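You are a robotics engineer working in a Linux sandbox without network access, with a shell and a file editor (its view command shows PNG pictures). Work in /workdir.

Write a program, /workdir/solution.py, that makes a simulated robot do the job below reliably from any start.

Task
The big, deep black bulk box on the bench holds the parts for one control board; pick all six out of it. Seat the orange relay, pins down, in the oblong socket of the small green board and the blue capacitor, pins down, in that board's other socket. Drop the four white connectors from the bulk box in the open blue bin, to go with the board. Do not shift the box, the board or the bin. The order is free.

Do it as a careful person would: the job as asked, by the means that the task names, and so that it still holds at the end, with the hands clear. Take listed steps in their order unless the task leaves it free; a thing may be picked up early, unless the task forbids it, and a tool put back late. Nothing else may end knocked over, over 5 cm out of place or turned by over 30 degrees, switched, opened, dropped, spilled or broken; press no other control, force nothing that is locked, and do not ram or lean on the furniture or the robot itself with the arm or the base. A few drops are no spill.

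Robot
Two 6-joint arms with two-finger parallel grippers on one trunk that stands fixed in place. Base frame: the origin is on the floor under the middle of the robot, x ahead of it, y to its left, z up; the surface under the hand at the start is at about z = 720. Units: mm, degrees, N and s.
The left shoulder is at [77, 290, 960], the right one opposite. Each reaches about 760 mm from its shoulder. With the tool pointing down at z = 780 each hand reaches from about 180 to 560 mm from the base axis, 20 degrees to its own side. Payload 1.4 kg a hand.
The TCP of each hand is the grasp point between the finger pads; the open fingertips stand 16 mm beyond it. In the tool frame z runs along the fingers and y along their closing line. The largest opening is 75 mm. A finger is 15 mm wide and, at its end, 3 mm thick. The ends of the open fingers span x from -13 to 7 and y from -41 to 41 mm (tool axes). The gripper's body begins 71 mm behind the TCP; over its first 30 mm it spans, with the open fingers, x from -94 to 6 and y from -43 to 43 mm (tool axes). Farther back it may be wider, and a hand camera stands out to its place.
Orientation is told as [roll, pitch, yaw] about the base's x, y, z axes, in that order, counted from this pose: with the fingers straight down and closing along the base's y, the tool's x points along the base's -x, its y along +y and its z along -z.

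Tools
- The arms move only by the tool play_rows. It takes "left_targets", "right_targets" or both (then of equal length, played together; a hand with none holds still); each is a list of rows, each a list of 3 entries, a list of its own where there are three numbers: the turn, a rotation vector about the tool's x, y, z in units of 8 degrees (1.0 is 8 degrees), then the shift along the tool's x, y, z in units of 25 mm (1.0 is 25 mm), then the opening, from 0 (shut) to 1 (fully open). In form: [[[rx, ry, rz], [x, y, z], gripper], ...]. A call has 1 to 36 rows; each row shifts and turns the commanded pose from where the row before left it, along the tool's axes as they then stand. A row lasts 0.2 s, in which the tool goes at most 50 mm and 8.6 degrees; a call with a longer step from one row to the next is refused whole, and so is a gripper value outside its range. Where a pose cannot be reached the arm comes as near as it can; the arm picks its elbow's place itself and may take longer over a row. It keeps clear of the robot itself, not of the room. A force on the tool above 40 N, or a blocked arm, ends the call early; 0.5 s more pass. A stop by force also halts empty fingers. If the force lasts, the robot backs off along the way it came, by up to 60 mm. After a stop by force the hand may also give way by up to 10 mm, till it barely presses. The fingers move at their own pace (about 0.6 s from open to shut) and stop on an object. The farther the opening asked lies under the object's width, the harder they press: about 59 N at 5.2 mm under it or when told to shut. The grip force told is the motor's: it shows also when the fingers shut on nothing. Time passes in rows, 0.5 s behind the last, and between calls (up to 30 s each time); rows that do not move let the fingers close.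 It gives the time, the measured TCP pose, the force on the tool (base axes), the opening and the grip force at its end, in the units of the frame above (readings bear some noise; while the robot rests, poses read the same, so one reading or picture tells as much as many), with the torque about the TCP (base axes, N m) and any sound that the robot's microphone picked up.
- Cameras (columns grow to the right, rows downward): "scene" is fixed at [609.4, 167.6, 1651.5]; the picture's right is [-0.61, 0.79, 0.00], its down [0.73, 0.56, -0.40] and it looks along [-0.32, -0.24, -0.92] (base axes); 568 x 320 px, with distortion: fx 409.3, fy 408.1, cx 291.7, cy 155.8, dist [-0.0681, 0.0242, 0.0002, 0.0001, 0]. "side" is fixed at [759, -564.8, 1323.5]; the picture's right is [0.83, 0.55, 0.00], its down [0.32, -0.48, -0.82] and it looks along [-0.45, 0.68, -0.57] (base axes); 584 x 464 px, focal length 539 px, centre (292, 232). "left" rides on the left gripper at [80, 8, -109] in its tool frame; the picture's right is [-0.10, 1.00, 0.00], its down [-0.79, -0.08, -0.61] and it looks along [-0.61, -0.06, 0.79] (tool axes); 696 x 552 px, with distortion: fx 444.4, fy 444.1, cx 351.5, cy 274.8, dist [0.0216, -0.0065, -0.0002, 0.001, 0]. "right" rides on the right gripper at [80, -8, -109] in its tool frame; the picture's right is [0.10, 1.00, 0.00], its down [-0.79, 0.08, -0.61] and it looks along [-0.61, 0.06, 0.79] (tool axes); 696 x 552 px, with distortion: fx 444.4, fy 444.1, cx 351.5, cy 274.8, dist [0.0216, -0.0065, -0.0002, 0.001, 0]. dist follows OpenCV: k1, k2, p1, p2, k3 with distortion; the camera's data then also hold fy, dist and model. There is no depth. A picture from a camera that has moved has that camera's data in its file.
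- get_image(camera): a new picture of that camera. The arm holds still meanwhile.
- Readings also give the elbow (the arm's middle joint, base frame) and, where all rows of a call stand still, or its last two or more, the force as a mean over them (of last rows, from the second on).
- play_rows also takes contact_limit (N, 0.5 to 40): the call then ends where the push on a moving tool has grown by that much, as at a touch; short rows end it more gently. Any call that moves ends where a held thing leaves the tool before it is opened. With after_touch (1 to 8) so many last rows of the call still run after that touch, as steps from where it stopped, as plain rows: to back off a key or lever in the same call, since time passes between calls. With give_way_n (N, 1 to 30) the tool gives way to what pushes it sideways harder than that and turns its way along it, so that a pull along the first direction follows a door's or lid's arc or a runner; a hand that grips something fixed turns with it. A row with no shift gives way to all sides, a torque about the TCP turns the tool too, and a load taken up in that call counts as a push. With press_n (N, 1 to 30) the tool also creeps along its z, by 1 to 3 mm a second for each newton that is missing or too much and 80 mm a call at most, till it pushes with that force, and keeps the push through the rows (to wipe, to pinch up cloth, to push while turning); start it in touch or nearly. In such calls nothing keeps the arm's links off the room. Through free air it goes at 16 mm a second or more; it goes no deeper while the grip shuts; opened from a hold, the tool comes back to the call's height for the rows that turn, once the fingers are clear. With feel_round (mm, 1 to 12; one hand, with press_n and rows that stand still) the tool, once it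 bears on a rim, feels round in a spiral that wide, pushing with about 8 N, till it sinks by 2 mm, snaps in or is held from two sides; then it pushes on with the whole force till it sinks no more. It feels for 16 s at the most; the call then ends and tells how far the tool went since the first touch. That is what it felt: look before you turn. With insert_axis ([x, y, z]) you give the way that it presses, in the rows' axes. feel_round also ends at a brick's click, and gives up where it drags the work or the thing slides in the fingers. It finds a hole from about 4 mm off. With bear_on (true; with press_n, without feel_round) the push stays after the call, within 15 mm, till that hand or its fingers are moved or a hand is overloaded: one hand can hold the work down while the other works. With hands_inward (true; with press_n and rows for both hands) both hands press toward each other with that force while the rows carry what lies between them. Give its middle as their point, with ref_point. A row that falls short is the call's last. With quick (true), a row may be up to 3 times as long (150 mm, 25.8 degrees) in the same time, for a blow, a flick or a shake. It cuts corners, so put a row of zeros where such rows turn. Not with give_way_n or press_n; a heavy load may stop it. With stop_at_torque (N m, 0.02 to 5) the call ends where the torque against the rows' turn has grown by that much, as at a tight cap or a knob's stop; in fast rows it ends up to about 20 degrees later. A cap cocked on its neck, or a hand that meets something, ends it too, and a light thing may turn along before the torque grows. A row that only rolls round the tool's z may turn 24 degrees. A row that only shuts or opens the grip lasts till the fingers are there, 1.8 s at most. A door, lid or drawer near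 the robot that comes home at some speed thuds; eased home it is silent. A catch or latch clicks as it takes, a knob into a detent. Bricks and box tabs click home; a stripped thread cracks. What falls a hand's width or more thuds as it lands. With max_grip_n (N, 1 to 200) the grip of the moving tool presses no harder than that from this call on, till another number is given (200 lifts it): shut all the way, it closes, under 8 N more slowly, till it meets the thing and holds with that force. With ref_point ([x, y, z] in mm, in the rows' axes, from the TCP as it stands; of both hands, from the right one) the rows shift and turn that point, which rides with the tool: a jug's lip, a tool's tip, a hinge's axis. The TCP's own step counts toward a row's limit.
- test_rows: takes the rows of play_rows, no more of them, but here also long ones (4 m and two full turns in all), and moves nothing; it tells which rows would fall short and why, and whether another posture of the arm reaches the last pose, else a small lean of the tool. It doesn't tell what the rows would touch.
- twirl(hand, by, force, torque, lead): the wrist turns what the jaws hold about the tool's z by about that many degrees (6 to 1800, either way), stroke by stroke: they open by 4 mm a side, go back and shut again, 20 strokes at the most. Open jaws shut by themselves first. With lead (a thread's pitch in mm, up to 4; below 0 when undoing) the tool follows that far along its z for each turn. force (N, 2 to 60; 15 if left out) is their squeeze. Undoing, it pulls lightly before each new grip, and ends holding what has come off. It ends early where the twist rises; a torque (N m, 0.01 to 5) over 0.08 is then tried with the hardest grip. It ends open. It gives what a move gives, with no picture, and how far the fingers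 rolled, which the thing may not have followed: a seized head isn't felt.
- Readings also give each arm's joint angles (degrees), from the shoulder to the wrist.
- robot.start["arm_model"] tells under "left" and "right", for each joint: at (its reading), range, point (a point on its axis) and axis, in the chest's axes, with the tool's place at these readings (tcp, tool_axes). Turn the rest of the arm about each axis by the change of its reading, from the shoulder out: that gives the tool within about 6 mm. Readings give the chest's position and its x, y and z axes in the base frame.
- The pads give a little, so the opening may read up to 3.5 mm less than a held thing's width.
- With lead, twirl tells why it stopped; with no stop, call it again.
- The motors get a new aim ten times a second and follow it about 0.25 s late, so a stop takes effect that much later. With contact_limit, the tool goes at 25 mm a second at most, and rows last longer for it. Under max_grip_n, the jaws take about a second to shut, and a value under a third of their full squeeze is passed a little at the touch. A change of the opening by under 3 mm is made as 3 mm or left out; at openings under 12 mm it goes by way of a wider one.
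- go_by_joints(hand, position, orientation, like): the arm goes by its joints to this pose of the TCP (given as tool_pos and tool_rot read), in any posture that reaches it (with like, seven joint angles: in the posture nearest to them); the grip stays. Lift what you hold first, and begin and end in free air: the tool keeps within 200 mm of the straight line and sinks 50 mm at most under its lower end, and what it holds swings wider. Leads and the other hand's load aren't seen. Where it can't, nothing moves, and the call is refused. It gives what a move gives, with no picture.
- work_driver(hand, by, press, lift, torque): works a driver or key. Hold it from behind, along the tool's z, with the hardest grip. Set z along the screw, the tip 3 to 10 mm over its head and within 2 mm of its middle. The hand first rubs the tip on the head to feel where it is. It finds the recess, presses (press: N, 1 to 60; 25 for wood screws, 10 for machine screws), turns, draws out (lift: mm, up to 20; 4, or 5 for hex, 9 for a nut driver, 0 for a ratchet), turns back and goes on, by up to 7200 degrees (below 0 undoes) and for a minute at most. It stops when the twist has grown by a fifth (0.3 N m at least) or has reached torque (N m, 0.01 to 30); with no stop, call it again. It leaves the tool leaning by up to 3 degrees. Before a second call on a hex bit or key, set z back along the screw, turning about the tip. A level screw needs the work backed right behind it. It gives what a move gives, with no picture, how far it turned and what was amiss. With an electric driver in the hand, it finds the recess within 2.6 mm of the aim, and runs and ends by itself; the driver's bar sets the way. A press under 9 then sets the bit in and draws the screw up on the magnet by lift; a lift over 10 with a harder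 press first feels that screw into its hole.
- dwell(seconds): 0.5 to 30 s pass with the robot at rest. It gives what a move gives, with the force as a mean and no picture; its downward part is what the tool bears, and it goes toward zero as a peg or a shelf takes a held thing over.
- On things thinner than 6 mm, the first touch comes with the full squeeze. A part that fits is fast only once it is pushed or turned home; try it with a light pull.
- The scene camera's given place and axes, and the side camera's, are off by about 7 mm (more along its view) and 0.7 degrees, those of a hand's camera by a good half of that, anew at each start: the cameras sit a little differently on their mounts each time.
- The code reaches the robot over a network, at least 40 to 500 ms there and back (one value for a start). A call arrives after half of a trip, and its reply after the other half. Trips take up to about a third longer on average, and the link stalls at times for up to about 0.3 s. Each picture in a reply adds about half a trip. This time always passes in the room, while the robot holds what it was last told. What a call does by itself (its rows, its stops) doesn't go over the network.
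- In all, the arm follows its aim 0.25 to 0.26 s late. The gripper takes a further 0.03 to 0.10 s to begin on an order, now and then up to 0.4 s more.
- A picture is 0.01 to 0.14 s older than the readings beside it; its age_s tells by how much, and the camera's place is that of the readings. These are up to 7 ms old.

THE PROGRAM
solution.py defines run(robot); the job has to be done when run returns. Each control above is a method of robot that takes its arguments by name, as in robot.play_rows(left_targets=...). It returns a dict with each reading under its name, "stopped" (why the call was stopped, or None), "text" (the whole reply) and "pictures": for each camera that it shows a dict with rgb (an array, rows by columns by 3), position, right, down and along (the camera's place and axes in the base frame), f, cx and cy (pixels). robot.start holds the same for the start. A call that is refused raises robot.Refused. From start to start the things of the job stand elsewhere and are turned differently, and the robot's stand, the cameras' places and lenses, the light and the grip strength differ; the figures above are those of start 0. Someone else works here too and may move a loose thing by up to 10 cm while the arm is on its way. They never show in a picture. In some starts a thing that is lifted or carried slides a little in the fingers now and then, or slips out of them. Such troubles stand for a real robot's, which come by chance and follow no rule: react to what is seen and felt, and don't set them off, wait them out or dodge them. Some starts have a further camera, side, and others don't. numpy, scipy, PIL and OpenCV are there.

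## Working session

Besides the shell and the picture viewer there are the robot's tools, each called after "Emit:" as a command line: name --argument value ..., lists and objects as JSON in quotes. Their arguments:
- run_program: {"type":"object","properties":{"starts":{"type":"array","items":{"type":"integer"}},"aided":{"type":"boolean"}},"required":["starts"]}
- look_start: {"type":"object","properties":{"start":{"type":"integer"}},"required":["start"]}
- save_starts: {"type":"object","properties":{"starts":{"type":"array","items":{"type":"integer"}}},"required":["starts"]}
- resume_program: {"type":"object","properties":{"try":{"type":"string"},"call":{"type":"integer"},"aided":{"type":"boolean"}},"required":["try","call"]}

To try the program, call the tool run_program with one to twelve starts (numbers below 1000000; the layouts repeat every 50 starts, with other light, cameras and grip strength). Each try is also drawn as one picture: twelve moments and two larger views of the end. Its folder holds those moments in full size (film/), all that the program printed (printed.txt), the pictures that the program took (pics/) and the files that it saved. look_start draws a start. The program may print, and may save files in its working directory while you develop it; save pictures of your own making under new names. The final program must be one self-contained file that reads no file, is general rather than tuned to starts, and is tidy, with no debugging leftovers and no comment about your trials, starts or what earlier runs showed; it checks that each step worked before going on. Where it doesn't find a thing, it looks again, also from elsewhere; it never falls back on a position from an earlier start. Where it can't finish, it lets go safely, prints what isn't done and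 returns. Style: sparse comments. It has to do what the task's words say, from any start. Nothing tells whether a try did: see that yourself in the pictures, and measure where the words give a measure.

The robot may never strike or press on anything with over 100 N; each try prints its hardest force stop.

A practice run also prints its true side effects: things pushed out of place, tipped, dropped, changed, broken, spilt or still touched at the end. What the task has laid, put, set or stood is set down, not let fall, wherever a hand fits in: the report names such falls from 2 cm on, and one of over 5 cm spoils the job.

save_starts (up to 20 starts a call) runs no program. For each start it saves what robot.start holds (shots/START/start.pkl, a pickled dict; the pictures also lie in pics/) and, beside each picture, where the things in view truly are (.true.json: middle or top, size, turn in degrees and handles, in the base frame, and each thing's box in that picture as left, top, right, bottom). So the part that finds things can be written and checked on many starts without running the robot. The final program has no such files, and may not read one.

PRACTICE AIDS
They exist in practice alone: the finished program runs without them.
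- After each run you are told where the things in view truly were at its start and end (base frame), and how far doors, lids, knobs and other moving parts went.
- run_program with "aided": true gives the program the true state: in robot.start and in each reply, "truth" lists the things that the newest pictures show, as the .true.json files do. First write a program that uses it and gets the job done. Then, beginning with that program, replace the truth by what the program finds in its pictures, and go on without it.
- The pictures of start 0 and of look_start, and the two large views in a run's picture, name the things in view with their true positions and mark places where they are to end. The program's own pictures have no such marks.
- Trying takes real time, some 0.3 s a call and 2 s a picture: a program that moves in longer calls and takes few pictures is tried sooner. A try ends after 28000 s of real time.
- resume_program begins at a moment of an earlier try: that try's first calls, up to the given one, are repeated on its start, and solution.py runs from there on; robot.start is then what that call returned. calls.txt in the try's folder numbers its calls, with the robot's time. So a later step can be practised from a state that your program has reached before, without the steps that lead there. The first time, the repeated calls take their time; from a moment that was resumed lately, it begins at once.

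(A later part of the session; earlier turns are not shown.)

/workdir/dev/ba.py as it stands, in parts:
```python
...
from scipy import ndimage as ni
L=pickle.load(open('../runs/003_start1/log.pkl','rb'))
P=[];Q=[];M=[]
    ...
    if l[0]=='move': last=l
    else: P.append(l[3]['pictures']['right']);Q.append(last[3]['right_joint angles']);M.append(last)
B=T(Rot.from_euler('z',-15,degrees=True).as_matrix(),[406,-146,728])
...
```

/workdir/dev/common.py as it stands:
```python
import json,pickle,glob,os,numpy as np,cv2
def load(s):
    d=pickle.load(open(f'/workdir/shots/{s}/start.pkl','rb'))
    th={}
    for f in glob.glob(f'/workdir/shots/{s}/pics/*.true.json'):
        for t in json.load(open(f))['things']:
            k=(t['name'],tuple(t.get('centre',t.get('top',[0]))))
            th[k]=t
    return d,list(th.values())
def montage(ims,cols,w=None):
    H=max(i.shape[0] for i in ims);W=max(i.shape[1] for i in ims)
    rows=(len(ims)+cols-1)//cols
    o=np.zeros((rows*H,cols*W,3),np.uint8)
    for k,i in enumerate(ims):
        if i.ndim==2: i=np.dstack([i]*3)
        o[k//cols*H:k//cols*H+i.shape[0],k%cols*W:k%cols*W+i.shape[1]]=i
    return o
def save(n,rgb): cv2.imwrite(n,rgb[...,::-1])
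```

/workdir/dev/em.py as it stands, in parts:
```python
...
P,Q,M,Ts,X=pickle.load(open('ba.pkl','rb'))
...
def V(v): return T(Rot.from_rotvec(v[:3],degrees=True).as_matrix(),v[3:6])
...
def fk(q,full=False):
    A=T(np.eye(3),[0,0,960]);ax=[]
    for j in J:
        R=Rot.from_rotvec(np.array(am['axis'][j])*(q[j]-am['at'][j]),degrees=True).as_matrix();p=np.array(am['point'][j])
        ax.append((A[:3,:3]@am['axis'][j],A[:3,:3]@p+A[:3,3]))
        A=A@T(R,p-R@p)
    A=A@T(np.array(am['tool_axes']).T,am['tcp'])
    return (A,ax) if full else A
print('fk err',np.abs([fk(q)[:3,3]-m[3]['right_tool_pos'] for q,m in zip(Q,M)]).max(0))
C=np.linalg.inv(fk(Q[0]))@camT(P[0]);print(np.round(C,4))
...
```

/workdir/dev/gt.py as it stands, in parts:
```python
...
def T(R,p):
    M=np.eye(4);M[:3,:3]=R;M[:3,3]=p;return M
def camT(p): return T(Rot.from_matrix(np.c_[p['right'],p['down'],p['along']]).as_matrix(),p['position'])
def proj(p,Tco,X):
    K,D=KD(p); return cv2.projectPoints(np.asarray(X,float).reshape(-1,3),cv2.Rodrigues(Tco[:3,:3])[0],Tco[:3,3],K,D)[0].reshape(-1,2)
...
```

View /tmp/a.png

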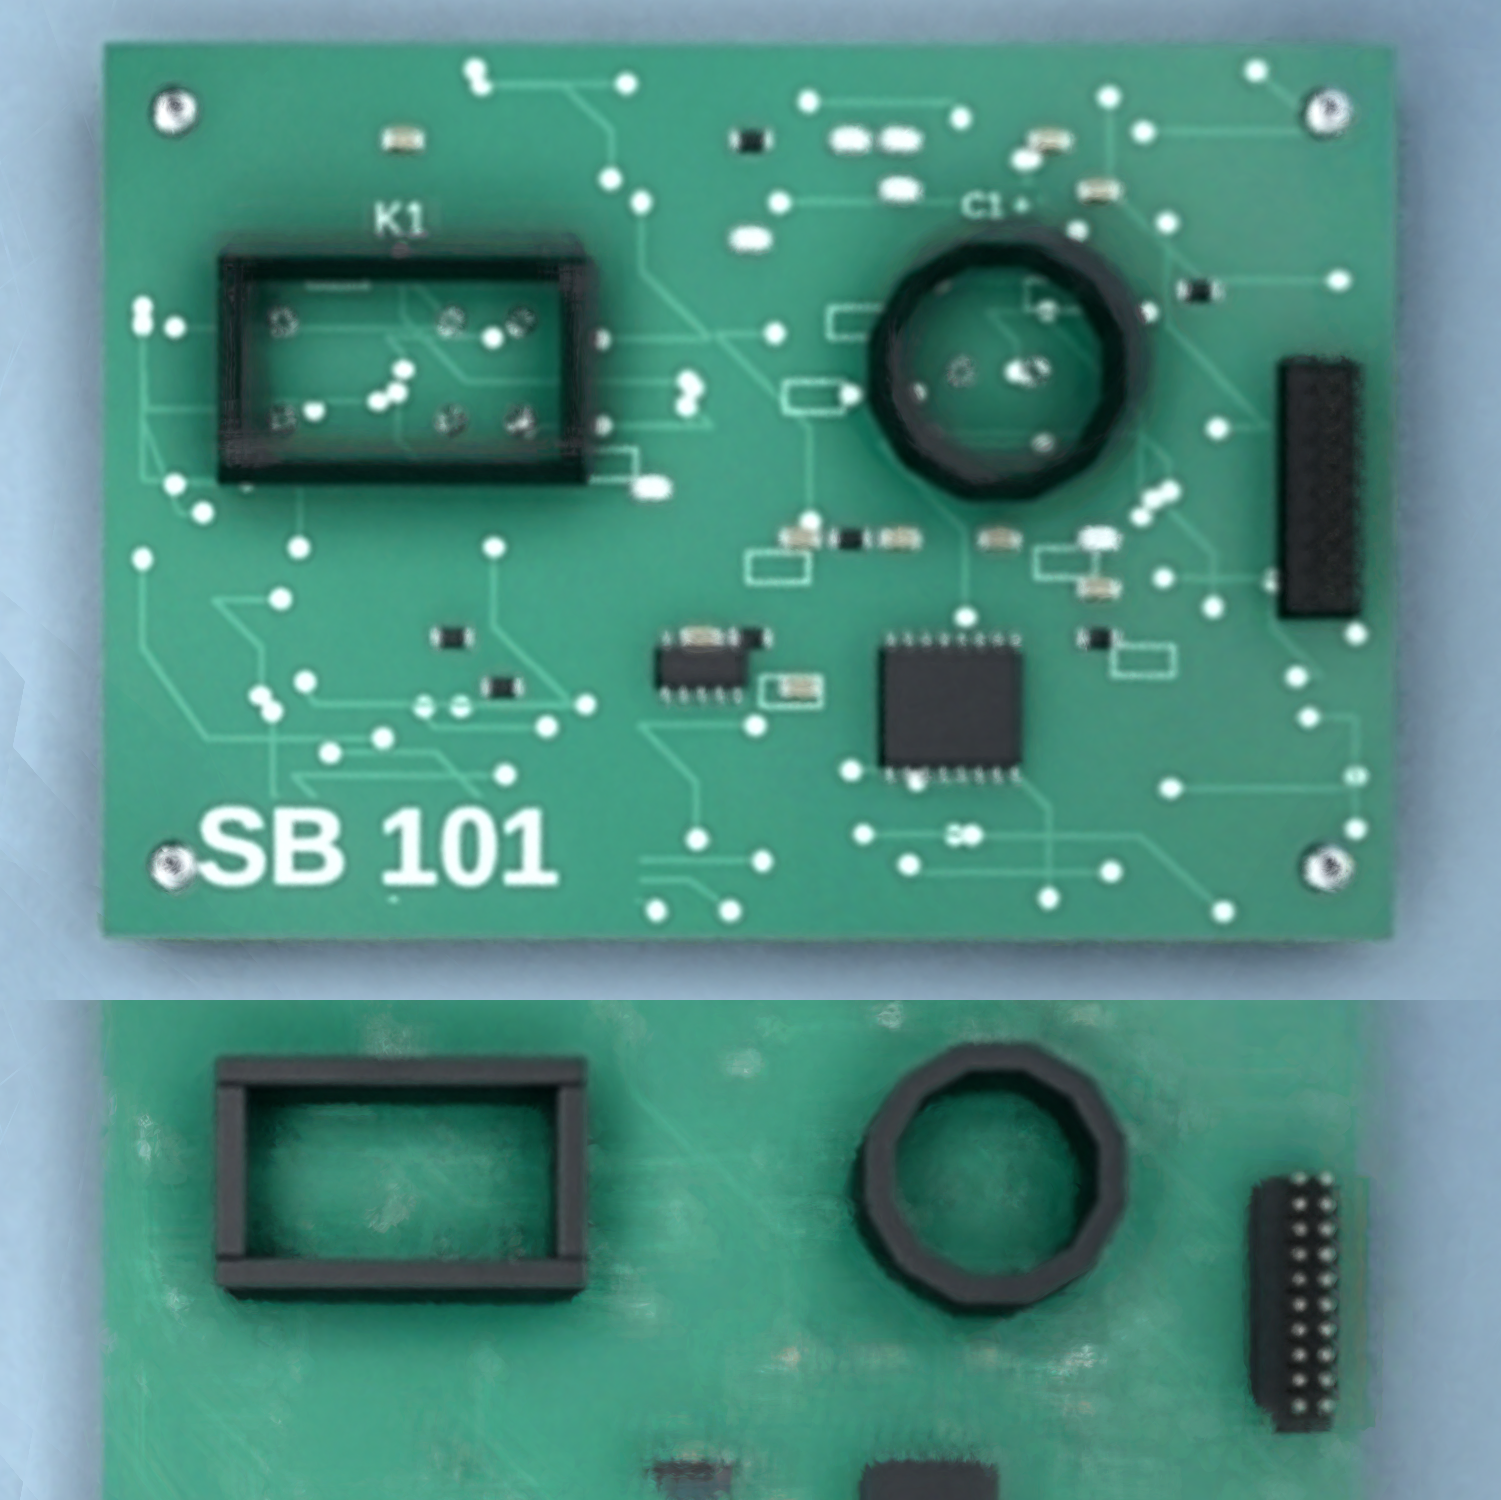

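View /tmp/b.png

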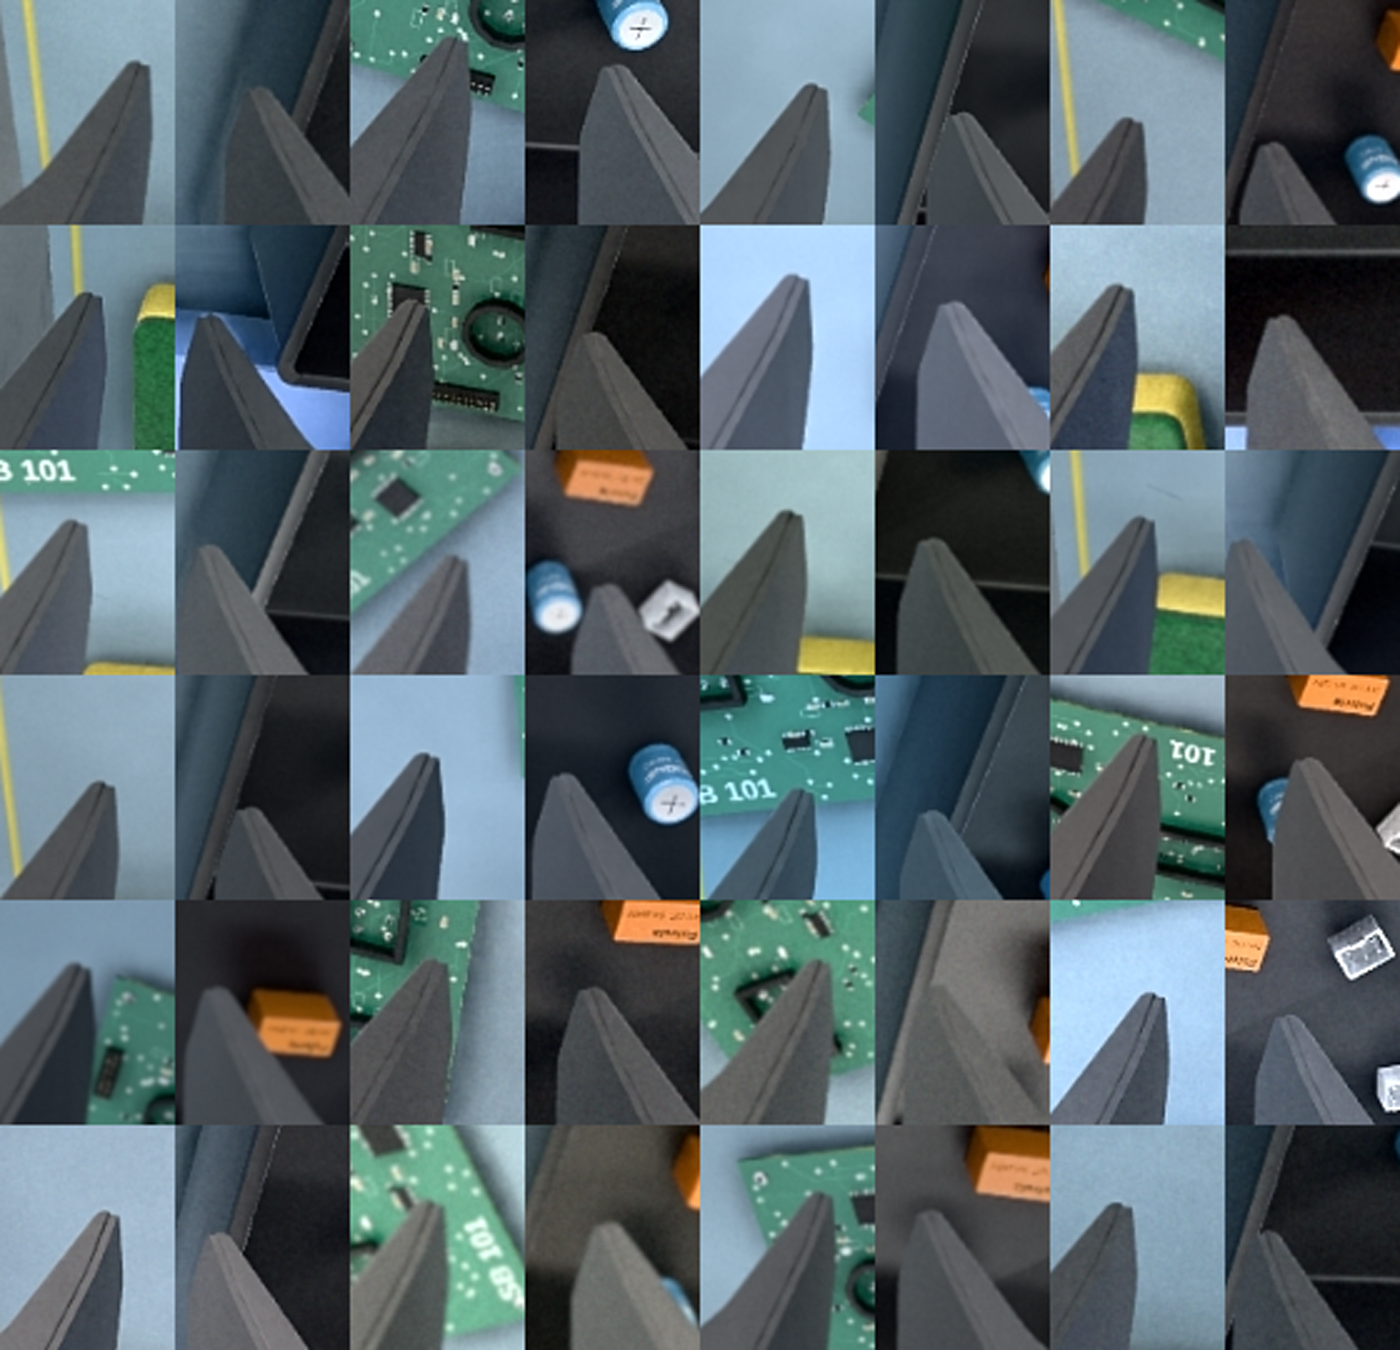

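```bash
cd /workdir/dev; cat > fr.py <<'E'
exec(open('em.py').read().split("print('fk err'")[0])
L=pickle.load(open('../runs/003_start1/log.pkl','rb'))
R0=np.diag([-1.,1,-1])
def rot(rpy): return Rot.from_euler('xyz',rpy,degrees=True).as_matrix()@R0
def ik(Tt,q):
    q=np.array(q,float)
    for _ in range(6):
        F,ax=fk(q,True)
        Jm=np.array([np.r_[np.cross(a,F[:3,3]-p),a] for a,p in ax]).T
        q[J]+=np.degrees(np.linalg.solve(Jm,np.r_[Tt[:3,3]-F[:3,3],Rot.from_matrix(Tt[:3,:3]@F[:3,:3].T).as_rotvec()]))
    return q[J]
np.set_printoptions(precision=2,suppress=True,linewidth=200,sign=' ',floatmode='fixed')
pq=None;D=[]
for k,l in enumerate([l for l in L if l[0]=='move']):
    r=l[3];qm=ik(T(rot(r['right_tool_rot']),r['right_tool_pos']),r['right_joint angles']);qc=ik(T(rot(l[2]),l[1]),r['right_joint angles'])
    if pq is not None:
        if k<39: print(k,qc-qm,qm-pq)
        elif k<69: D.append((qc-qm)*np.sign(qm-pq))
    pq=qm
print(np.mean(D,0),np.std(D,0))
a=np.median([p['rgb'] for p in P[:31]],axis=0).astype('u1')
a=np.percentile([p['rgb'] for p in P[:31]],80,axis=0).astype('u1')
def z(im,x,y,w,h,s=5):
    o=cv2.resize(im[y:y+h,x:x+w],None,fx=s,fy=s,interpolation=cv2.INTER_CUBIC)
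    for u in range(x,x+w,20):
        cv2.putText(o,str(u),((u-x)*s,12),0,0.45,(255,0,0))
        for v in range(y,y+h,20): cv2.circle(o,((u-x)*s+s//2,(v-y)*s+s//2),1,(255,0,0),-1)
    for v in range(y+20,y+h,20): cv2.putText(o,str(v),(4,(v-y)*s),0,0.45,(255,0,0))
    return o
save('/tmp/a.png',np.hstack([z(a,160,180,100,140),z(a,460,200,100,140),z(P[33]['rgb'],260,200,200,140)]))
E
python3 fr.py
```

```text
1 [ 0.01  1.05 -1.50  0.20 -0.33 -0.29] [ 0.01  0.04 -0.08  0.08  0.09  0.01]
2 [ 0.05  1.07 -1.53  0.25 -0.24 -0.25] [-0.04 -0.02  0.03 -0.05 -0.09 -0.04]
3 [-0.06  0.90 -1.14  0.35 -0.26 -0.26] [ 0.06  0.39 -0.73  0.03  0.02 -0.04]
4 [-0.08  0.80 -0.81  0.34 -0.25 -0.28] [-0.03  0.32 -0.69  0.14 -0.01 -0.03]
5 [-0.09  0.72 -0.69  0.39 -0.29 -0.28] [-0.05  0.30 -0.47  0.08  0.04 -0.05]
6 [-0.13  0.82 -0.63  0.23 -0.29 -0.33] [-0.01  0.12 -0.41  0.30 -0.00 -0.01]
7 [-0.19  0.78 -0.61  0.35 -0.32 -0.39] [ 0.01  0.27 -0.38  0.02  0.04  0.00]
8 [-0.17  0.79 -0.64  0.36 -0.32 -0.27] [-0.07  0.21 -0.33  0.12 -0.00 -0.17]
9 [-0.13  0.56 -0.26  0.22 -0.32 -0.23] [ 0.01  0.01 -0.01  0.01  0.00  0.01]
10 [-0.13  0.35  0.07  0.10 -0.32 -0.23] [ 0.05 -0.02  0.03 -0.01  0.00  0.05]
11 [-0.08  0.15  0.35  0.02 -0.32 -0.18] [ 0.01 -0.02  0.07 -0.05  0.00  0.01]
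12 [-0.04 -0.04  0.44 -0.20 -0.30 -0.14] [ 0.01 -0.03  0.26  0.09 -0.02  0.01]
13 [-0.04 -0.19  0.32 -0.15 -0.32 -0.04] [ 0.06 -0.07  0.47 -0.18  0.02 -0.04]
14 [ 0.02 -0.51  0.28 -0.33 -0.31  0.02] [-0.01  0.10  0.38  0.05 -0.01 -0.01]
15 [ 0.09 -0.41  0.13 -0.27 -0.31  0.09] [ 0.06 -0.01  0.01 -0.00 -0.00  0.06]
16 [ 0.12 -0.28 -0.16 -0.12 -0.31  0.22] [ 0.10 -0.05  0.14 -0.10 -0.00  0.00]
17 [ 0.20 -0.19 -0.30 -0.07 -0.31  0.30] [ 0.04  0.01 -0.01  0.00 -0.00  0.04]
18 [ 0.31 -0.14 -0.39 -0.04 -0.31  0.51] [ 0.02  0.04 -0.06  0.02  0.00 -0.08]
19 [ 0.31  0.01 -0.57  0.04 -0.21  0.51] [ 0.13 -0.05  0.04 -0.02 -0.09  0.13]
20 [ 0.23  0.13 -0.65  0.09 -0.25  0.43] [ 0.20 -0.02 -0.07  0.01  0.04  0.20]
21 [ 0.12  0.02 -0.48  0.03 -0.25  0.32] [-0.02  0.01 -0.02  0.01  0.00 -0.02]
22 [ 0.14 -0.11 -0.20 -0.12 -0.25  0.24] [-0.14  0.04 -0.13  0.09  0.00 -0.04]
23 [ 0.04 -0.20 -0.03 -0.20 -0.25  0.14] [-0.03 -0.00 -0.02  0.02  0.00 -0.03]
24 [-0.06 -0.20 -0.02 -0.12 -0.29 -0.06] [-0.03 -0.10  0.14 -0.13  0.04  0.08]
25 [-0.17 -0.30  0.14 -0.18 -0.29 -0.17] [-0.02  0.01 -0.02  0.01  0.00 -0.02]
26 [-0.18 -0.33  0.20 -0.20 -0.29 -0.28] [-0.12 -0.06  0.09 -0.03  0.00 -0.02]
27 [-0.18 -0.35  0.43 -0.42 -0.29 -0.28] [ 0.00  0.06 -0.07  0.01 -0.00  0.00]
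28 [-0.19 -0.28  0.20 -0.26 -0.29 -0.29] [ 0.01 -0.04  0.41 -0.37 -0.00  0.01]
29 [-0.10 -0.28  0.09 -0.24 -0.25 -0.20] [-0.09  0.04  0.27 -0.22 -0.04 -0.09]
30 [-0.11 -0.25  0.20 -0.16 -0.24 -0.21] [ 0.02  0.01  0.06 -0.29 -0.01  0.02]
31 [-0.10 -0.20  0.37 -0.38 -0.24 -0.20] [-0.01 -0.01 -0.00  0.02  0.00 -0.01]
32 [-0.07 -0.19  0.42 -0.35 -0.28 -0.17] [-0.02  0.04  0.11 -0.24  0.04 -0.02]
33 [-0.07 -0.20  0.23 -0.14 -0.28 -0.17] [-0.01 -0.03  0.03  0.00  0.00 -0.01]
34 [-0.07 -0.24  0.06  0.06 -0.28 -0.17] [-0.00  0.00 -0.00  0.00  0.00 -0.00]
35 [-0.07 -0.26 -0.14  0.28 -0.28 -0.17] [ 0.01 -0.02  0.03 -0.01 -0.00  0.01]
36 [-0.04 -0.32 -0.24  0.36 -0.24 -0.14] [-0.03  0.02 -0.07  0.13 -0.04 -0.03]
37 [-0.07 -0.34 -0.42  0.42 -0.29 -0.17] [ 0.03 -0.02  0.01  0.14  0.05  0.03]
38 [-0.06 -0.37 -0.49  0.44 -0.25 -0.16] [-0.01 -0.00 -0.10  0.19 -0.04 -0.01]
[ 0.17  0.68  0.58  0.27  0.34  0.43] [ 0.18  0.48  0.63  0.40  0.16  0.16]
```

View /tmp/a.png

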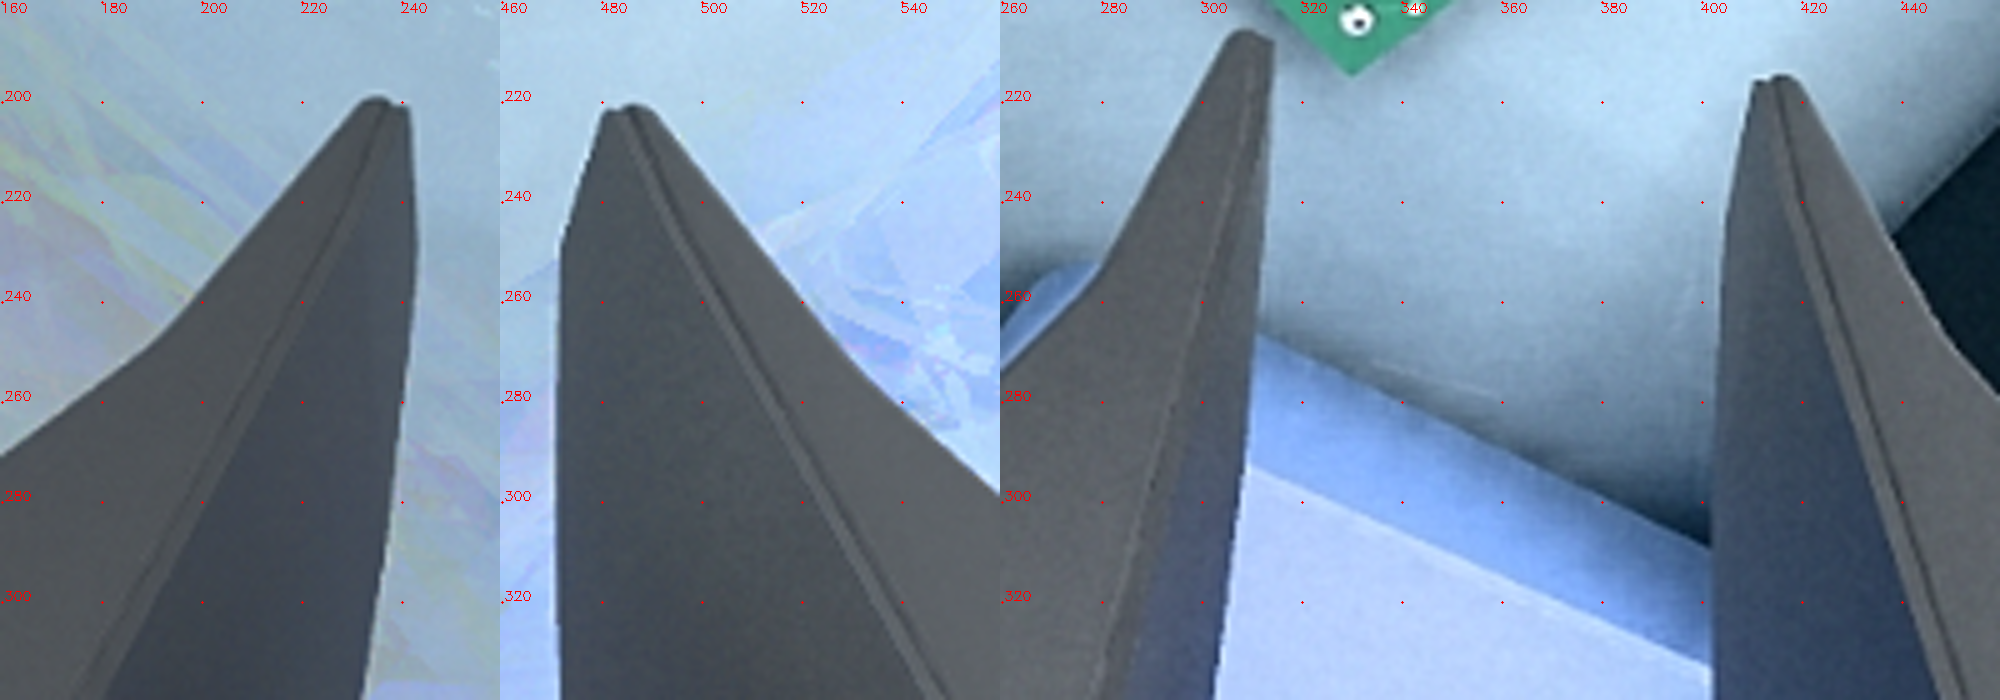

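```bash
cd /workdir/dev; cat > fg.py <<'E'
exec(open('em.py').read().split("print('fk err'")[0])
from scipy import ndimage as ni
R0=np.diag([-1.,1,-1])
def rot(rpy): return Rot.from_euler('xyz',rpy,degrees=True).as_matrix()@R0
Cs=[np.linalg.inv(T(rot(m[3]['right_tool_rot']),m[3]['right_tool_pos']))@camT(p) for p,m in zip(P,M)]
C=np.mean(Cs,0);print(np.round(C,4),np.std(Cs,0)[:3,3])
C=C@V([-.2,-.05,0,0,0,0]);C[:3,3]=0
W=[M[i][3]['right_gripper_width'] for i in range(30,35)];print(W)
for ang in [29.5,30,31,32,33,34,35,36,37,38,40,42,45,48,51,54]:
    a=np.radians(ang);s=np.linspace(-0.9,0.9,7000)
    X=np.c_[-np.sin(a)+0*s,s,np.cos(a)+0*s]
    E=[]
    for i in range(30,35):
        u=proj(P[i],np.linalg.inv(C),X)
        im=P[i]['rgb'].astype(float)
        v=np.stack([ni.map_coordinates(im[...,c],u.T[::-1],order=3) for c in range(3)],1)
        g=np.linalg.norm(ni.gaussian_filter1d(v,5,axis=0,order=1),axis=1)
        d=ni.binary_opening(ni.binary_closing((v.max(1)<135)&(v[:,1]-v[:,2]<15),np.ones(15)),np.ones(30));lab,n=ni.label(d)
        c=0.05;w=W[i-30]/2/145+0.03
        e=[]
        for sg in (-1,1):
            k=np.argmin(abs(s-(c+sg*w))+(~d)*10);ii=np.nonzero(lab==lab[k])[0]
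            for j in (ii[0],ii[-1]): e.append(s[max(j-15,0)+g[max(j-15,0):j+15].argmax()])
        E.append(e)
    E=np.array(E);o=''
    for k in range(4):
        sg=-1 if k<2 else 1
        from scipy.stats import theilslopes
        sl,ic=theilslopes(E[:,k],sg*np.array(W)/2,method='joint')[:2];rho=1/sl
        o+=f' | {-np.sin(a)*rho:6.1f} {ic*rho:6.1f} {np.cos(a)*rho:6.1f} ({np.abs(E[:,k]-ic-sl*sg*np.array(W)/2).max()*444:4.1f})'
    print(ang,o)
E
python3 fg.py
```

```text
[[ 9.710000e-02 -7.871000e-01 -6.092000e-01  7.996770e+01]
 [ 9.953000e-01  7.710000e-02  5.910000e-02 -8.127300e+00]
 [ 4.000000e-04 -6.120000e-01  7.908000e-01 -1.088195e+02]
 [ 0.000000e+00  0.000000e+00  0.000000e+00  1.000000e+00]] [0.4618501  0.46739452 0.24919797]
[74.9, 60.1, 44.9, 30.0, 19.1]
29.5  |  -67.8    7.7  119.9 ( 0.5) |  -68.9    8.9  121.8 ( 0.3) |  -69.8   11.5  123.3 (31.2) |  -24.7   -3.5   43.6 (56.0)
30  |  -68.7    6.8  119.1 ( 0.3) |  -70.3   10.1  121.8 ( 0.5) |  -70.5   10.2  122.2 (33.4) |  -25.6   -2.9   44.4 (67.7)
31  |  -68.6    6.0  114.2 ( 0.5) |  -73.3   10.0  122.0 ( 0.4) | -100.7   19.4  167.6 (17.1) |  -27.1   -0.2   45.1 (114.9)
32  |  -68.9    5.2  110.3 ( 0.2) |  -75.9   10.1  121.5 ( 0.4) | -132.6   28.7  212.2 (12.4) |  -25.4   -0.5   40.6 (130.7)
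33  |  -68.7    4.4  105.7 ( 0.6) |  -78.9   10.1  121.5 ( 0.4) | -157.1   34.9  242.0 (11.7) | -5276.6 4844.8 8125.2 (133.9)
34  |  -68.7    3.8  101.8 ( 0.5) |  -81.0   10.1  120.1 ( 0.5) | -212.0   50.3  314.3 (14.5) | -598.5  489.5  887.2 (113.8)
35  |  -68.5    3.1   97.8 ( 0.7) |  -82.5   10.2  117.8 ( 0.5) | -300.4   73.3  429.0 (10.0) | 11241.5 -9735.1 -16054.6 ( 3.5)
36  |  -68.4    2.5   94.1 (36.3) |  -95.2    9.5  131.0 (16.7) | -478.6  126.5  658.7 (13.9) | 3257.2 -2756.6 -4483.1 ( 2.1)
37  |  -68.3    1.1   90.7 (30.0) |  -87.1   10.0  115.5 (18.9) | -642.7  159.2  852.9 ( 9.4) | 2949.4 -2639.6 -3914.0 ( 1.1)
38  |  -68.4   -0.2   87.5 (24.8) |  -89.2   10.0  114.1 (14.0) | -966.0  223.9 1236.5 (10.2) | 3416.4 -3071.5 -4372.8 ( 1.3)
40  |  -67.7   -2.6   80.7 (18.4) |  -93.6   10.0  111.5 ( 3.8) | -8303.3 1220.7 9895.5 ( 3.4) | -106.8  111.1  127.2 (70.8)
42  |  -74.9   -9.4   83.2 (35.5) |  -94.4   10.0  104.9 ( 0.4) | 5606.9 -1389.8 -6227.1 (11.0) |   -inf    inf    inf ( 0.0)
45  |  -72.0  -10.6   72.0 (34.2) |  -99.6    9.6   99.6 ( 0.2) | -955.8  226.0  955.8 (13.8) |   -inf    inf    inf ( 0.0)
48  |  -68.3  -11.1   61.5 ( 0.3) | -104.6    9.2   94.2 ( 0.2) | -127.6   16.7  114.9 (15.8) |   -inf    inf    inf ( 0.0)
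51  |  -69.0  -13.5   55.9 ( 0.4) | -109.4    8.9   88.6 ( 0.4) | -110.2   11.5   89.3 (20.8) | 1997.2 -2194.2 -1617.3 ( 2.9)
54  |  -69.9  -14.4   50.8 ( 0.5) | -114.2    8.6   83.0 ( 0.3) | -143.0   18.4  103.9 (15.6) | -1980.1 1818.4 1438.6 (187.5)/workdir/dev/fg.py:29: RuntimeWarning: divide by zero encountered in scalar divide
  sl,ic=theilslopes(E[:,k],sg*np.array(W)/2,method='joint')[:2];rho=1/sl
```

```bash
cd /workdir/dev; cat > wb.py <<'E'
from common import *
ims=[];cl=[]
for s in [0,3,6,7,9,10,14,18,19,21,25,30,33,36,37,39]:
  for h in (['left'] if s%2 else ['right']):
    im=load(s)[0]['pictures'][h]['rgb'].astype('f4')
    px=np.r_[im[380:540,110:200].reshape(-1,3),im[380:540,500:590].reshape(-1,3)]
    g=np.median(px/(px.mean(1,keepdims=True)+1e-3),0)
    print(s,h,np.round(g,2),np.median(px))
    im=np.clip(im/g,0,255)
    ims.append(cv2.resize(im.astype('u1'),None,fx=.6,fy=.6,interpolation=cv2.INTER_AREA)[:270])
save('/tmp/a.png',montage(ims,4))
E
python3 wb.py
```

```text
0 right [0.96 1.01 1.03] 81.0
3 left [0.98 0.99 1.04] 70.0
6 right [0.91 0.97 1.12] 103.0
7 left [1.02 1.   0.99] 76.0
9 left [0.97 0.98 1.05] 102.0
10 right [0.97 1.04 0.99] 65.0
14 right [0.8  1.03 1.18] 81.0
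18 right [1.   1.01 0.99] 97.0
19 left [0.92 0.99 1.09] 76.0
21 left [1.   1.02 0.98] 77.0
25 left [0.89 1.03 1.06] 46.0
30 right [0.96 1.02 1.02] 60.0
33 left [0.98 1.   1.01] 77.0
36 right [0.95 1.   1.05] 75.0
37 left [0.98 1.01 1.01] 92.0
39 left [1.   1.03 0.96] 57.0
```

View /tmp/a.png

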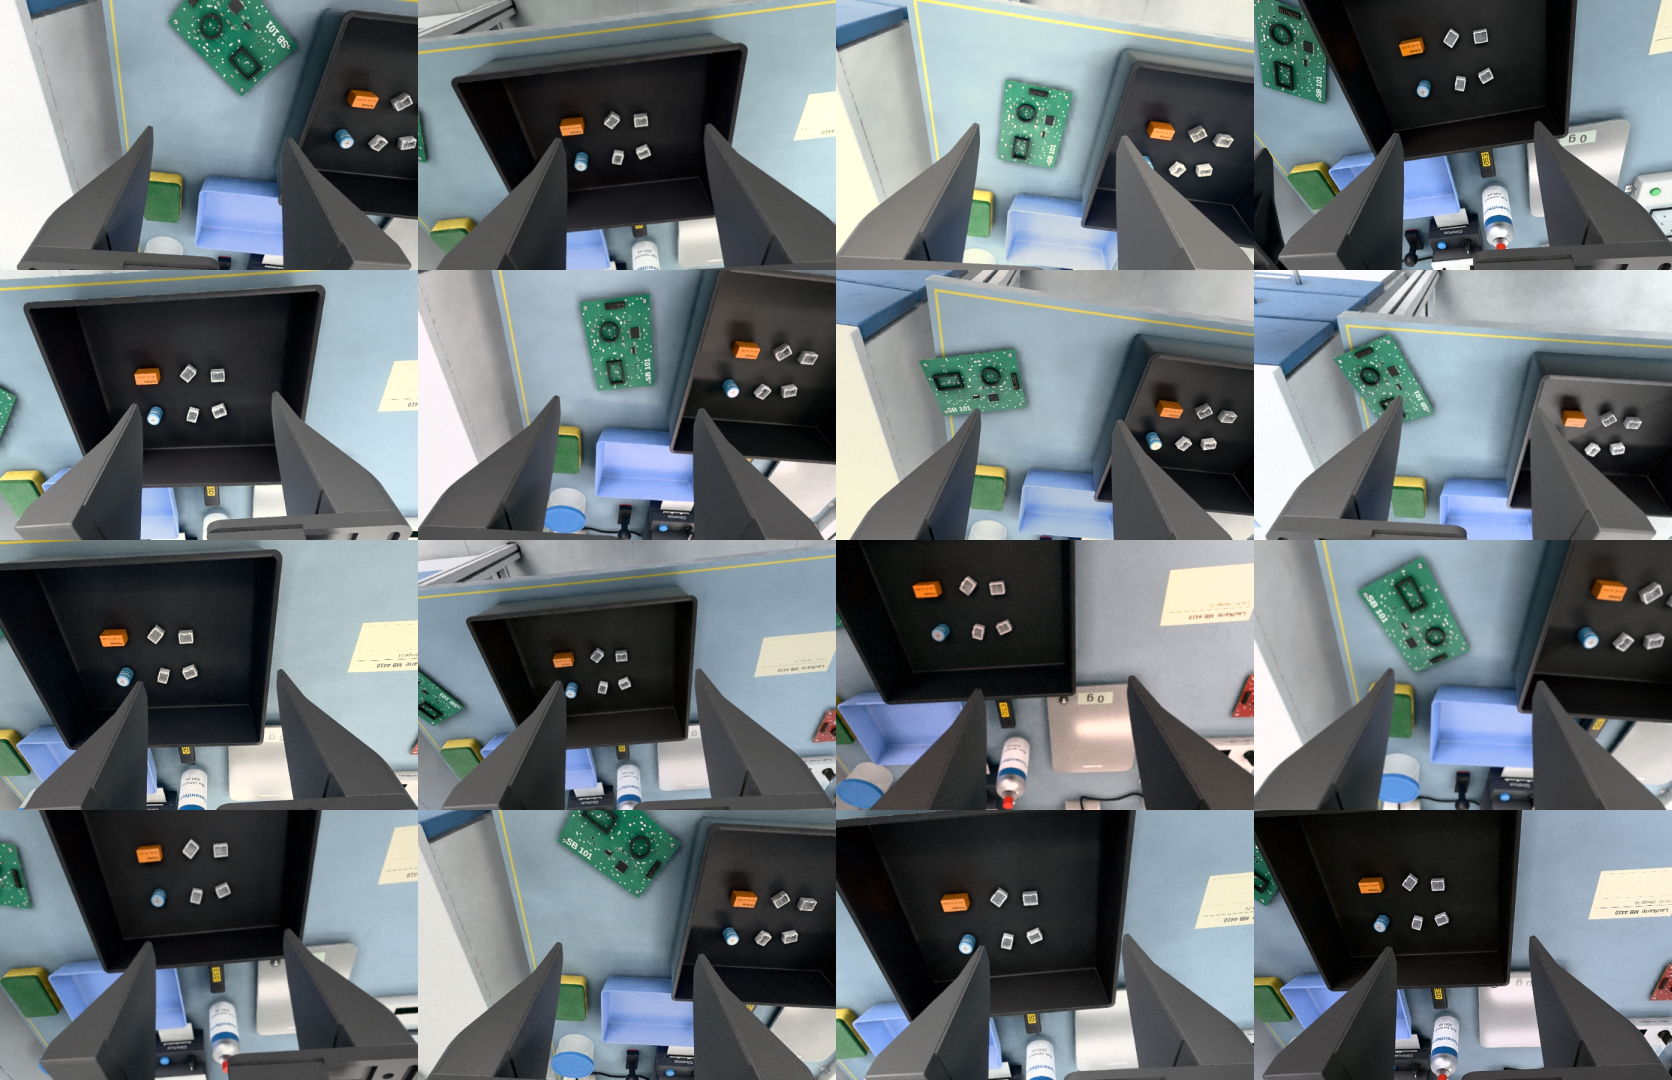

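```bash
cd /workdir/dev; cat > geo.py <<'E'
import cv2
import numpy as np
from scipy import ndimage
from scipy.spatial.transform import Rotation

X, Y, Z = np.eye(3)
norm, inv = np.linalg.norm, np.linalg.inv


def turn(vector):
    """Rotation matrix of a rotation vector in degrees."""
    return cv2.Rodrigues(np.radians(np.asarray(vector, float)))[0]


def turn_of(R):
    return Rotation.from_matrix(R[:3, :3]).as_rotvec(degrees=True)


def pose(p=(0, 0, 0), R=np.eye(3)):
    T = np.eye(4)
    T[:3, :3], T[:3, 3] = R, p
    return T


def nudge(v):
    return pose(v[:3], turn(v[3:]))


def nudge_of(T):
    return np.r_[T[:3, 3], turn_of(T)]


def apply(T, points):
    return np.asarray(points, float) @ T[:3, :3].T + T[:3, 3]


def wrap(angle, period=360):
    return (angle + period / 2) % period - period / 2


def angle_about(axis, a, b):
    return np.degrees(np.arctan2(np.linalg.det([axis, a, b]), a @ b - (a @ axis) * (b @ axis)))


class Chain:
    """Kinematics of one arm: a swivel, three parallel joints and a two-joint wrist."""

    def __init__(self, model, chest):
        live = [j for j, a in enumerate(model["axis"]) if norm(a) > 0.5]
        self.at, self.range, self.axis, self.point = (
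            np.array(model[key], float)[live] for key in ("at", "range", "axis", "point"))
        self.axis /= norm(self.axis, axis=1, keepdims=True)
        self.point += chest
        self.tool = pose(model["tcp"] + chest, turn(turn_of(np.array(model["tool_axes"]).T)))
        along = np.linalg.lstsq(np.c_[self.axis[4], -self.axis[5]], self.point[5] - self.point[4], rcond=None)[0]
        self.wrist = self.point[4] + along[0] * self.axis[4]

    def links(self, q):
        T, out = np.eye(4), []
        for axis, point, angle in zip(self.axis, self.point, q - self.at):
            R = turn(axis * angle)
            T = T @ pose(point - R @ point, R)
            out.append(T)
        return out

    def forward(self, q):
        return self.links(q)[-1] @ self.tool

    def inverse(self, T):
        """Joint angles for a tool pose, or None if it lies beyond the arm's length."""
        (a1, n, _, _, a5, a6), (p1, p2, p3, p4, _, _) = self.axis, self.point
        move = T @ inv(self.tool)
        wrist = apply(move, self.wrist)
        t1 = angle_about(a1, self.wrist - p1, wrist - p1)
        R, wrist = turn(-t1 * a1) @ move[:3, :3], p1 + turn(-t1 * a1) @ (wrist - p1)
        now = angle_about(a5, n, a6)
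        t5 = np.sign(now) * np.degrees(np.arccos(np.clip(n @ R @ a6, -1, 1))) - now
        bend = angle_about(n, turn(t5 * a5) @ a6, R @ a6)
        t6 = angle_about(a6, a5, turn(-t5 * a5) @ turn(-bend * n) @ R @ a5)
        span = wrist - turn(bend * n) @ (self.wrist - p4) - p2
        upper, fore = p3 - p2, p4 - p3
        cos = (span @ span - upper @ upper - fore @ fore) / (2 * norm(upper) * norm(fore))
        if abs(cos) > 1:
            return None
        now = angle_about(n, upper, fore)
        t3 = np.sign(now) * np.degrees(np.arccos(cos)) - now
        t2 = angle_about(n, upper + turn(t3 * n) @ fore, span)
        middle = self.range.mean(axis=1)
        return middle + wrap(self.at + [t1, t2, t3, bend - t2 - t3, t5, t6] - middle)
E
cat > t1.py <<'E'
from geo import *
from common import *
d=load(1)[0]
R0=np.diag([-1.,1,-1])
for h in ('left','right'):
    c=Chain(d['arm_model'][h],np.array([0,0,960.]))
    rng=np.random.default_rng(0)
    e=[];
    for i in range(100):
        q=c.at+rng.uniform(-40,40,6);T=c.forward(q);e.append(nudge_of(inv(T)@c.forward(c.inverse(T))))
    print(np.abs(e).max(0))
np.set_printoptions(precision=0,suppress=True)
for p in [(420,55,750),(470,105,750),(470,105,860),(410,105,750),(265,-120,755),(250,-200,755),(250,-200,860),(480,-136,755)]:
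  for yaw in (0,45,90):
    print(p,yaw,*[c.inverse(pose(p,turn(Z*yaw)@turn(-Y*t)@R0)) for t in (0,10,20,30)])
E
python3 t1.py
cat geo.py - > ../solution.py <<'E'
import pickle
def run(robot):
    st=robot.start;h='right'
    c=Chain(st['arm_model'][h],np.array([0,0,960.]))
    R0=np.diag([-1.,1,-1]);S={'cmd':c.forward(c.at),'q':c.at}
    def play(qs):
        rows=[]
        for q in qs:
            T=c.forward(q);v=nudge_of(inv(S['cmd'])@T);S['cmd']=T;S['q']=q
            rows.append([list(v[3:]/8),list(v[:3]/25),1.0])
        r=robot.play_rows(right_targets=rows)
        return pose(r[h+'_tool_pos'],Rotation.from_euler('xyz',r[h+'_tool_rot'],degrees=True).as_matrix()@R0)
    def line(q):
        n=int(np.ceil(np.abs(q-S['q']).sum()/7))+1
        return list(np.linspace(S['q'],q,n+1)[1:])
    T0=pose((400,-160,800),R0);q0=c.inverse(T0)
    play(line(q0))
    band=np.array([.3,.75,.75,.35,.35,.45])
    np.set_printoptions(precision=2,suppress=True,sign=' ',floatmode='fixed',linewidth=200)
    for name,amps in [('none',[]),('1.5x8',np.linspace(1.5,.5,8)),('2.5x8',np.linspace(2.5,.6,8)),('2.5x16',np.linspace(2.5,.6,16)),('4x16',np.linspace(4,.6,16)),('slow2x10',np.linspace(2,.6,10))]:
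        rng=np.random.default_rng(1);E=[];F=[]
        for k in range(8):
            T=T0@nudge(rng.normal(size=6)*[8,8,8,1,1,1]);q=c.inverse(T)
            d=[q+band*a*(-1)**i for i,a in enumerate(amps) for _ in range(2 if name[0]=='s' else 1)]
            A=play(line(q)+d+[q,q]);E.append(A[:3,3]-c.forward(q)[:3,3]);F.append(c.inverse(A)-q)
        print(name,np.mean(E,0),np.std(E,0),np.mean(F,0),np.std(F,0))
E
```

```text
[5.31927920e-02 3.70022280e-02 5.16552522e-03 6.46447784e-09
 6.34377990e-09 1.49741264e-13]
[2.94064431e-02 2.49050487e-02 1.94317869e-03 3.00250903e-08
 3.19769617e-08 1.24616938e-12]
(420, 55, 750) 0 None [43. 67. 52. 53. 97. 43.] [ 46.  59.  69.  38. 104.  44.] [ 48.  54.  81.  24. 112.  44.]
(420, 55, 750) 45 None [45. 68. 52. 51. 90. -0.] [45. 57. 74. 29. 90. -0.] [45. 50. 91. 10. 90. -0.]
(420, 55, 750) 90 None [ 46.  67.  52.  54.  83. -44.] [ 43.  59.  69.  38.  76. -45.] [ 41.  54.  81.  24.  68. -45.]
(470, 105, 750) 0 None None None [ 48.  73.  43.  43. 112.  44.]
(470, 105, 750) 45 None None None [45. 65. 60. 25. 90. -0.]
(470, 105, 750) 90 None None None [ 41.  73.  43.  43.  68. -45.]
(470, 105, 860) 0 None None None None
(470, 105, 860) 45 None None None [45. 57. 49. 43. 90. -0.]
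(470, 105, 860) 90 None None None None
(410, 105, 750) 0 None None [ 50.  68.  51.  48. 105.  49.] [ 53.  61.  66.  34. 114.  49.]
(410, 105, 750) 45 None None [49. 64. 60. 37. 91.  4.] [50. 55. 79. 15. 92.  4.]
(410, 105, 750) 90 None None [ 48.  67.  54.  45.  77. -40.] [ 46.  59.  70.  28.  70. -40.]
(265, -120, 755) 0 [ 36.  29. 126.  25.  90.  36.] [ 39.  23. 134.  15.  96.  39.] [ 44.  19. 142.   4. 104.  42.] [ 48.  17. 149.  -7. 112.  44.]
(265, -120, 755) 45 [ 42.  30. 123.  27.  90.  -3.] [ 41.  23. 134.  13.  89.  -3.] [ 41.  18. 145.  -2.  89.  -4.] [ 41.  15. 155. -19.  88.  -4.]
(265, -120, 755) 90 [ 48.  28. 127.  25.  90. -42.] [ 43.  23. 134.  16.  83. -46.] [ 39.  19. 141.   7.  75. -50.] [ 33.  18. 147.  -2.  65. -53.]
(250, -200, 755) 0 [ 23.  21. 139.  20.  90.  23.] [ 26.  14. 148.   8.  94.  26.] [ 30.   9. 157.  -4. 100.  28.] [ 35.   7. 165. -17. 106.  31.]
(250, -200, 755) 45 [ 31.  22. 138.  20.  90. -14.] [ 29.  15. 148.   8.  87. -16.] [ 26.   9. 158.  -6.  84. -18.] [ 23.   6. 167. -21.  79. -19.]
(250, -200, 755) 90 [ 37.  19. 143.  18.  90. -53.] [ 31.  14. 148.  12.  81. -59.] [ 24.  11. 153.   7.  72. -65.] [ 16.  11. 155.   4.  61. -72.]
(250, -200, 860) 0 [ 23.   3. 130.  47.  90.  23.] [ 26.  -6. 138.  39.  94.  26.] [ 30. -15. 145.  32. 100.  28.] [ 35. -23. 153.  25. 106.  31.]
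(250, -200, 860) 45 [ 31.   4. 129.  47.  90. -14.] [ 29.  -6. 138.  39.  87. -16.] [ 26. -15. 146.  30.  84. -18.] [ 23. -25. 154.  23.  79. -19.]
(250, -200, 860) 90 [ 37.  -0. 133.  47.  90. -53.] [ 31.  -6. 138.  43.  81. -59.] [ 24. -10. 141.  41.  72. -65.] [ 16. -12. 144.  39.  61. -72.]
(480, -136, 755) 0 [19. 63. 61. 56. 90. 19.] [21. 53. 79. 38. 94. 20.] [22. 46. 94. 22. 97. 21.] [ 24.  41. 107.   5. 102.  21.]
(480, -136, 755) 45 [ 23.  63.  61.  56.  90. -22.] [ 22.  53.  79.  39.  86. -23.] [ 21.  46.  94.  22.  82. -23.] [ 19.  41. 106.   6.  77. -23.]
(480, -136, 755) 90 [ 26.  57.  72.  51.  90. -64.] [ 23.  53.  80.  44.  81. -67.] [ 19.  50.  85.  38.  71. -69.] [ 16.  48.  90.  33.  61. -72.]
```

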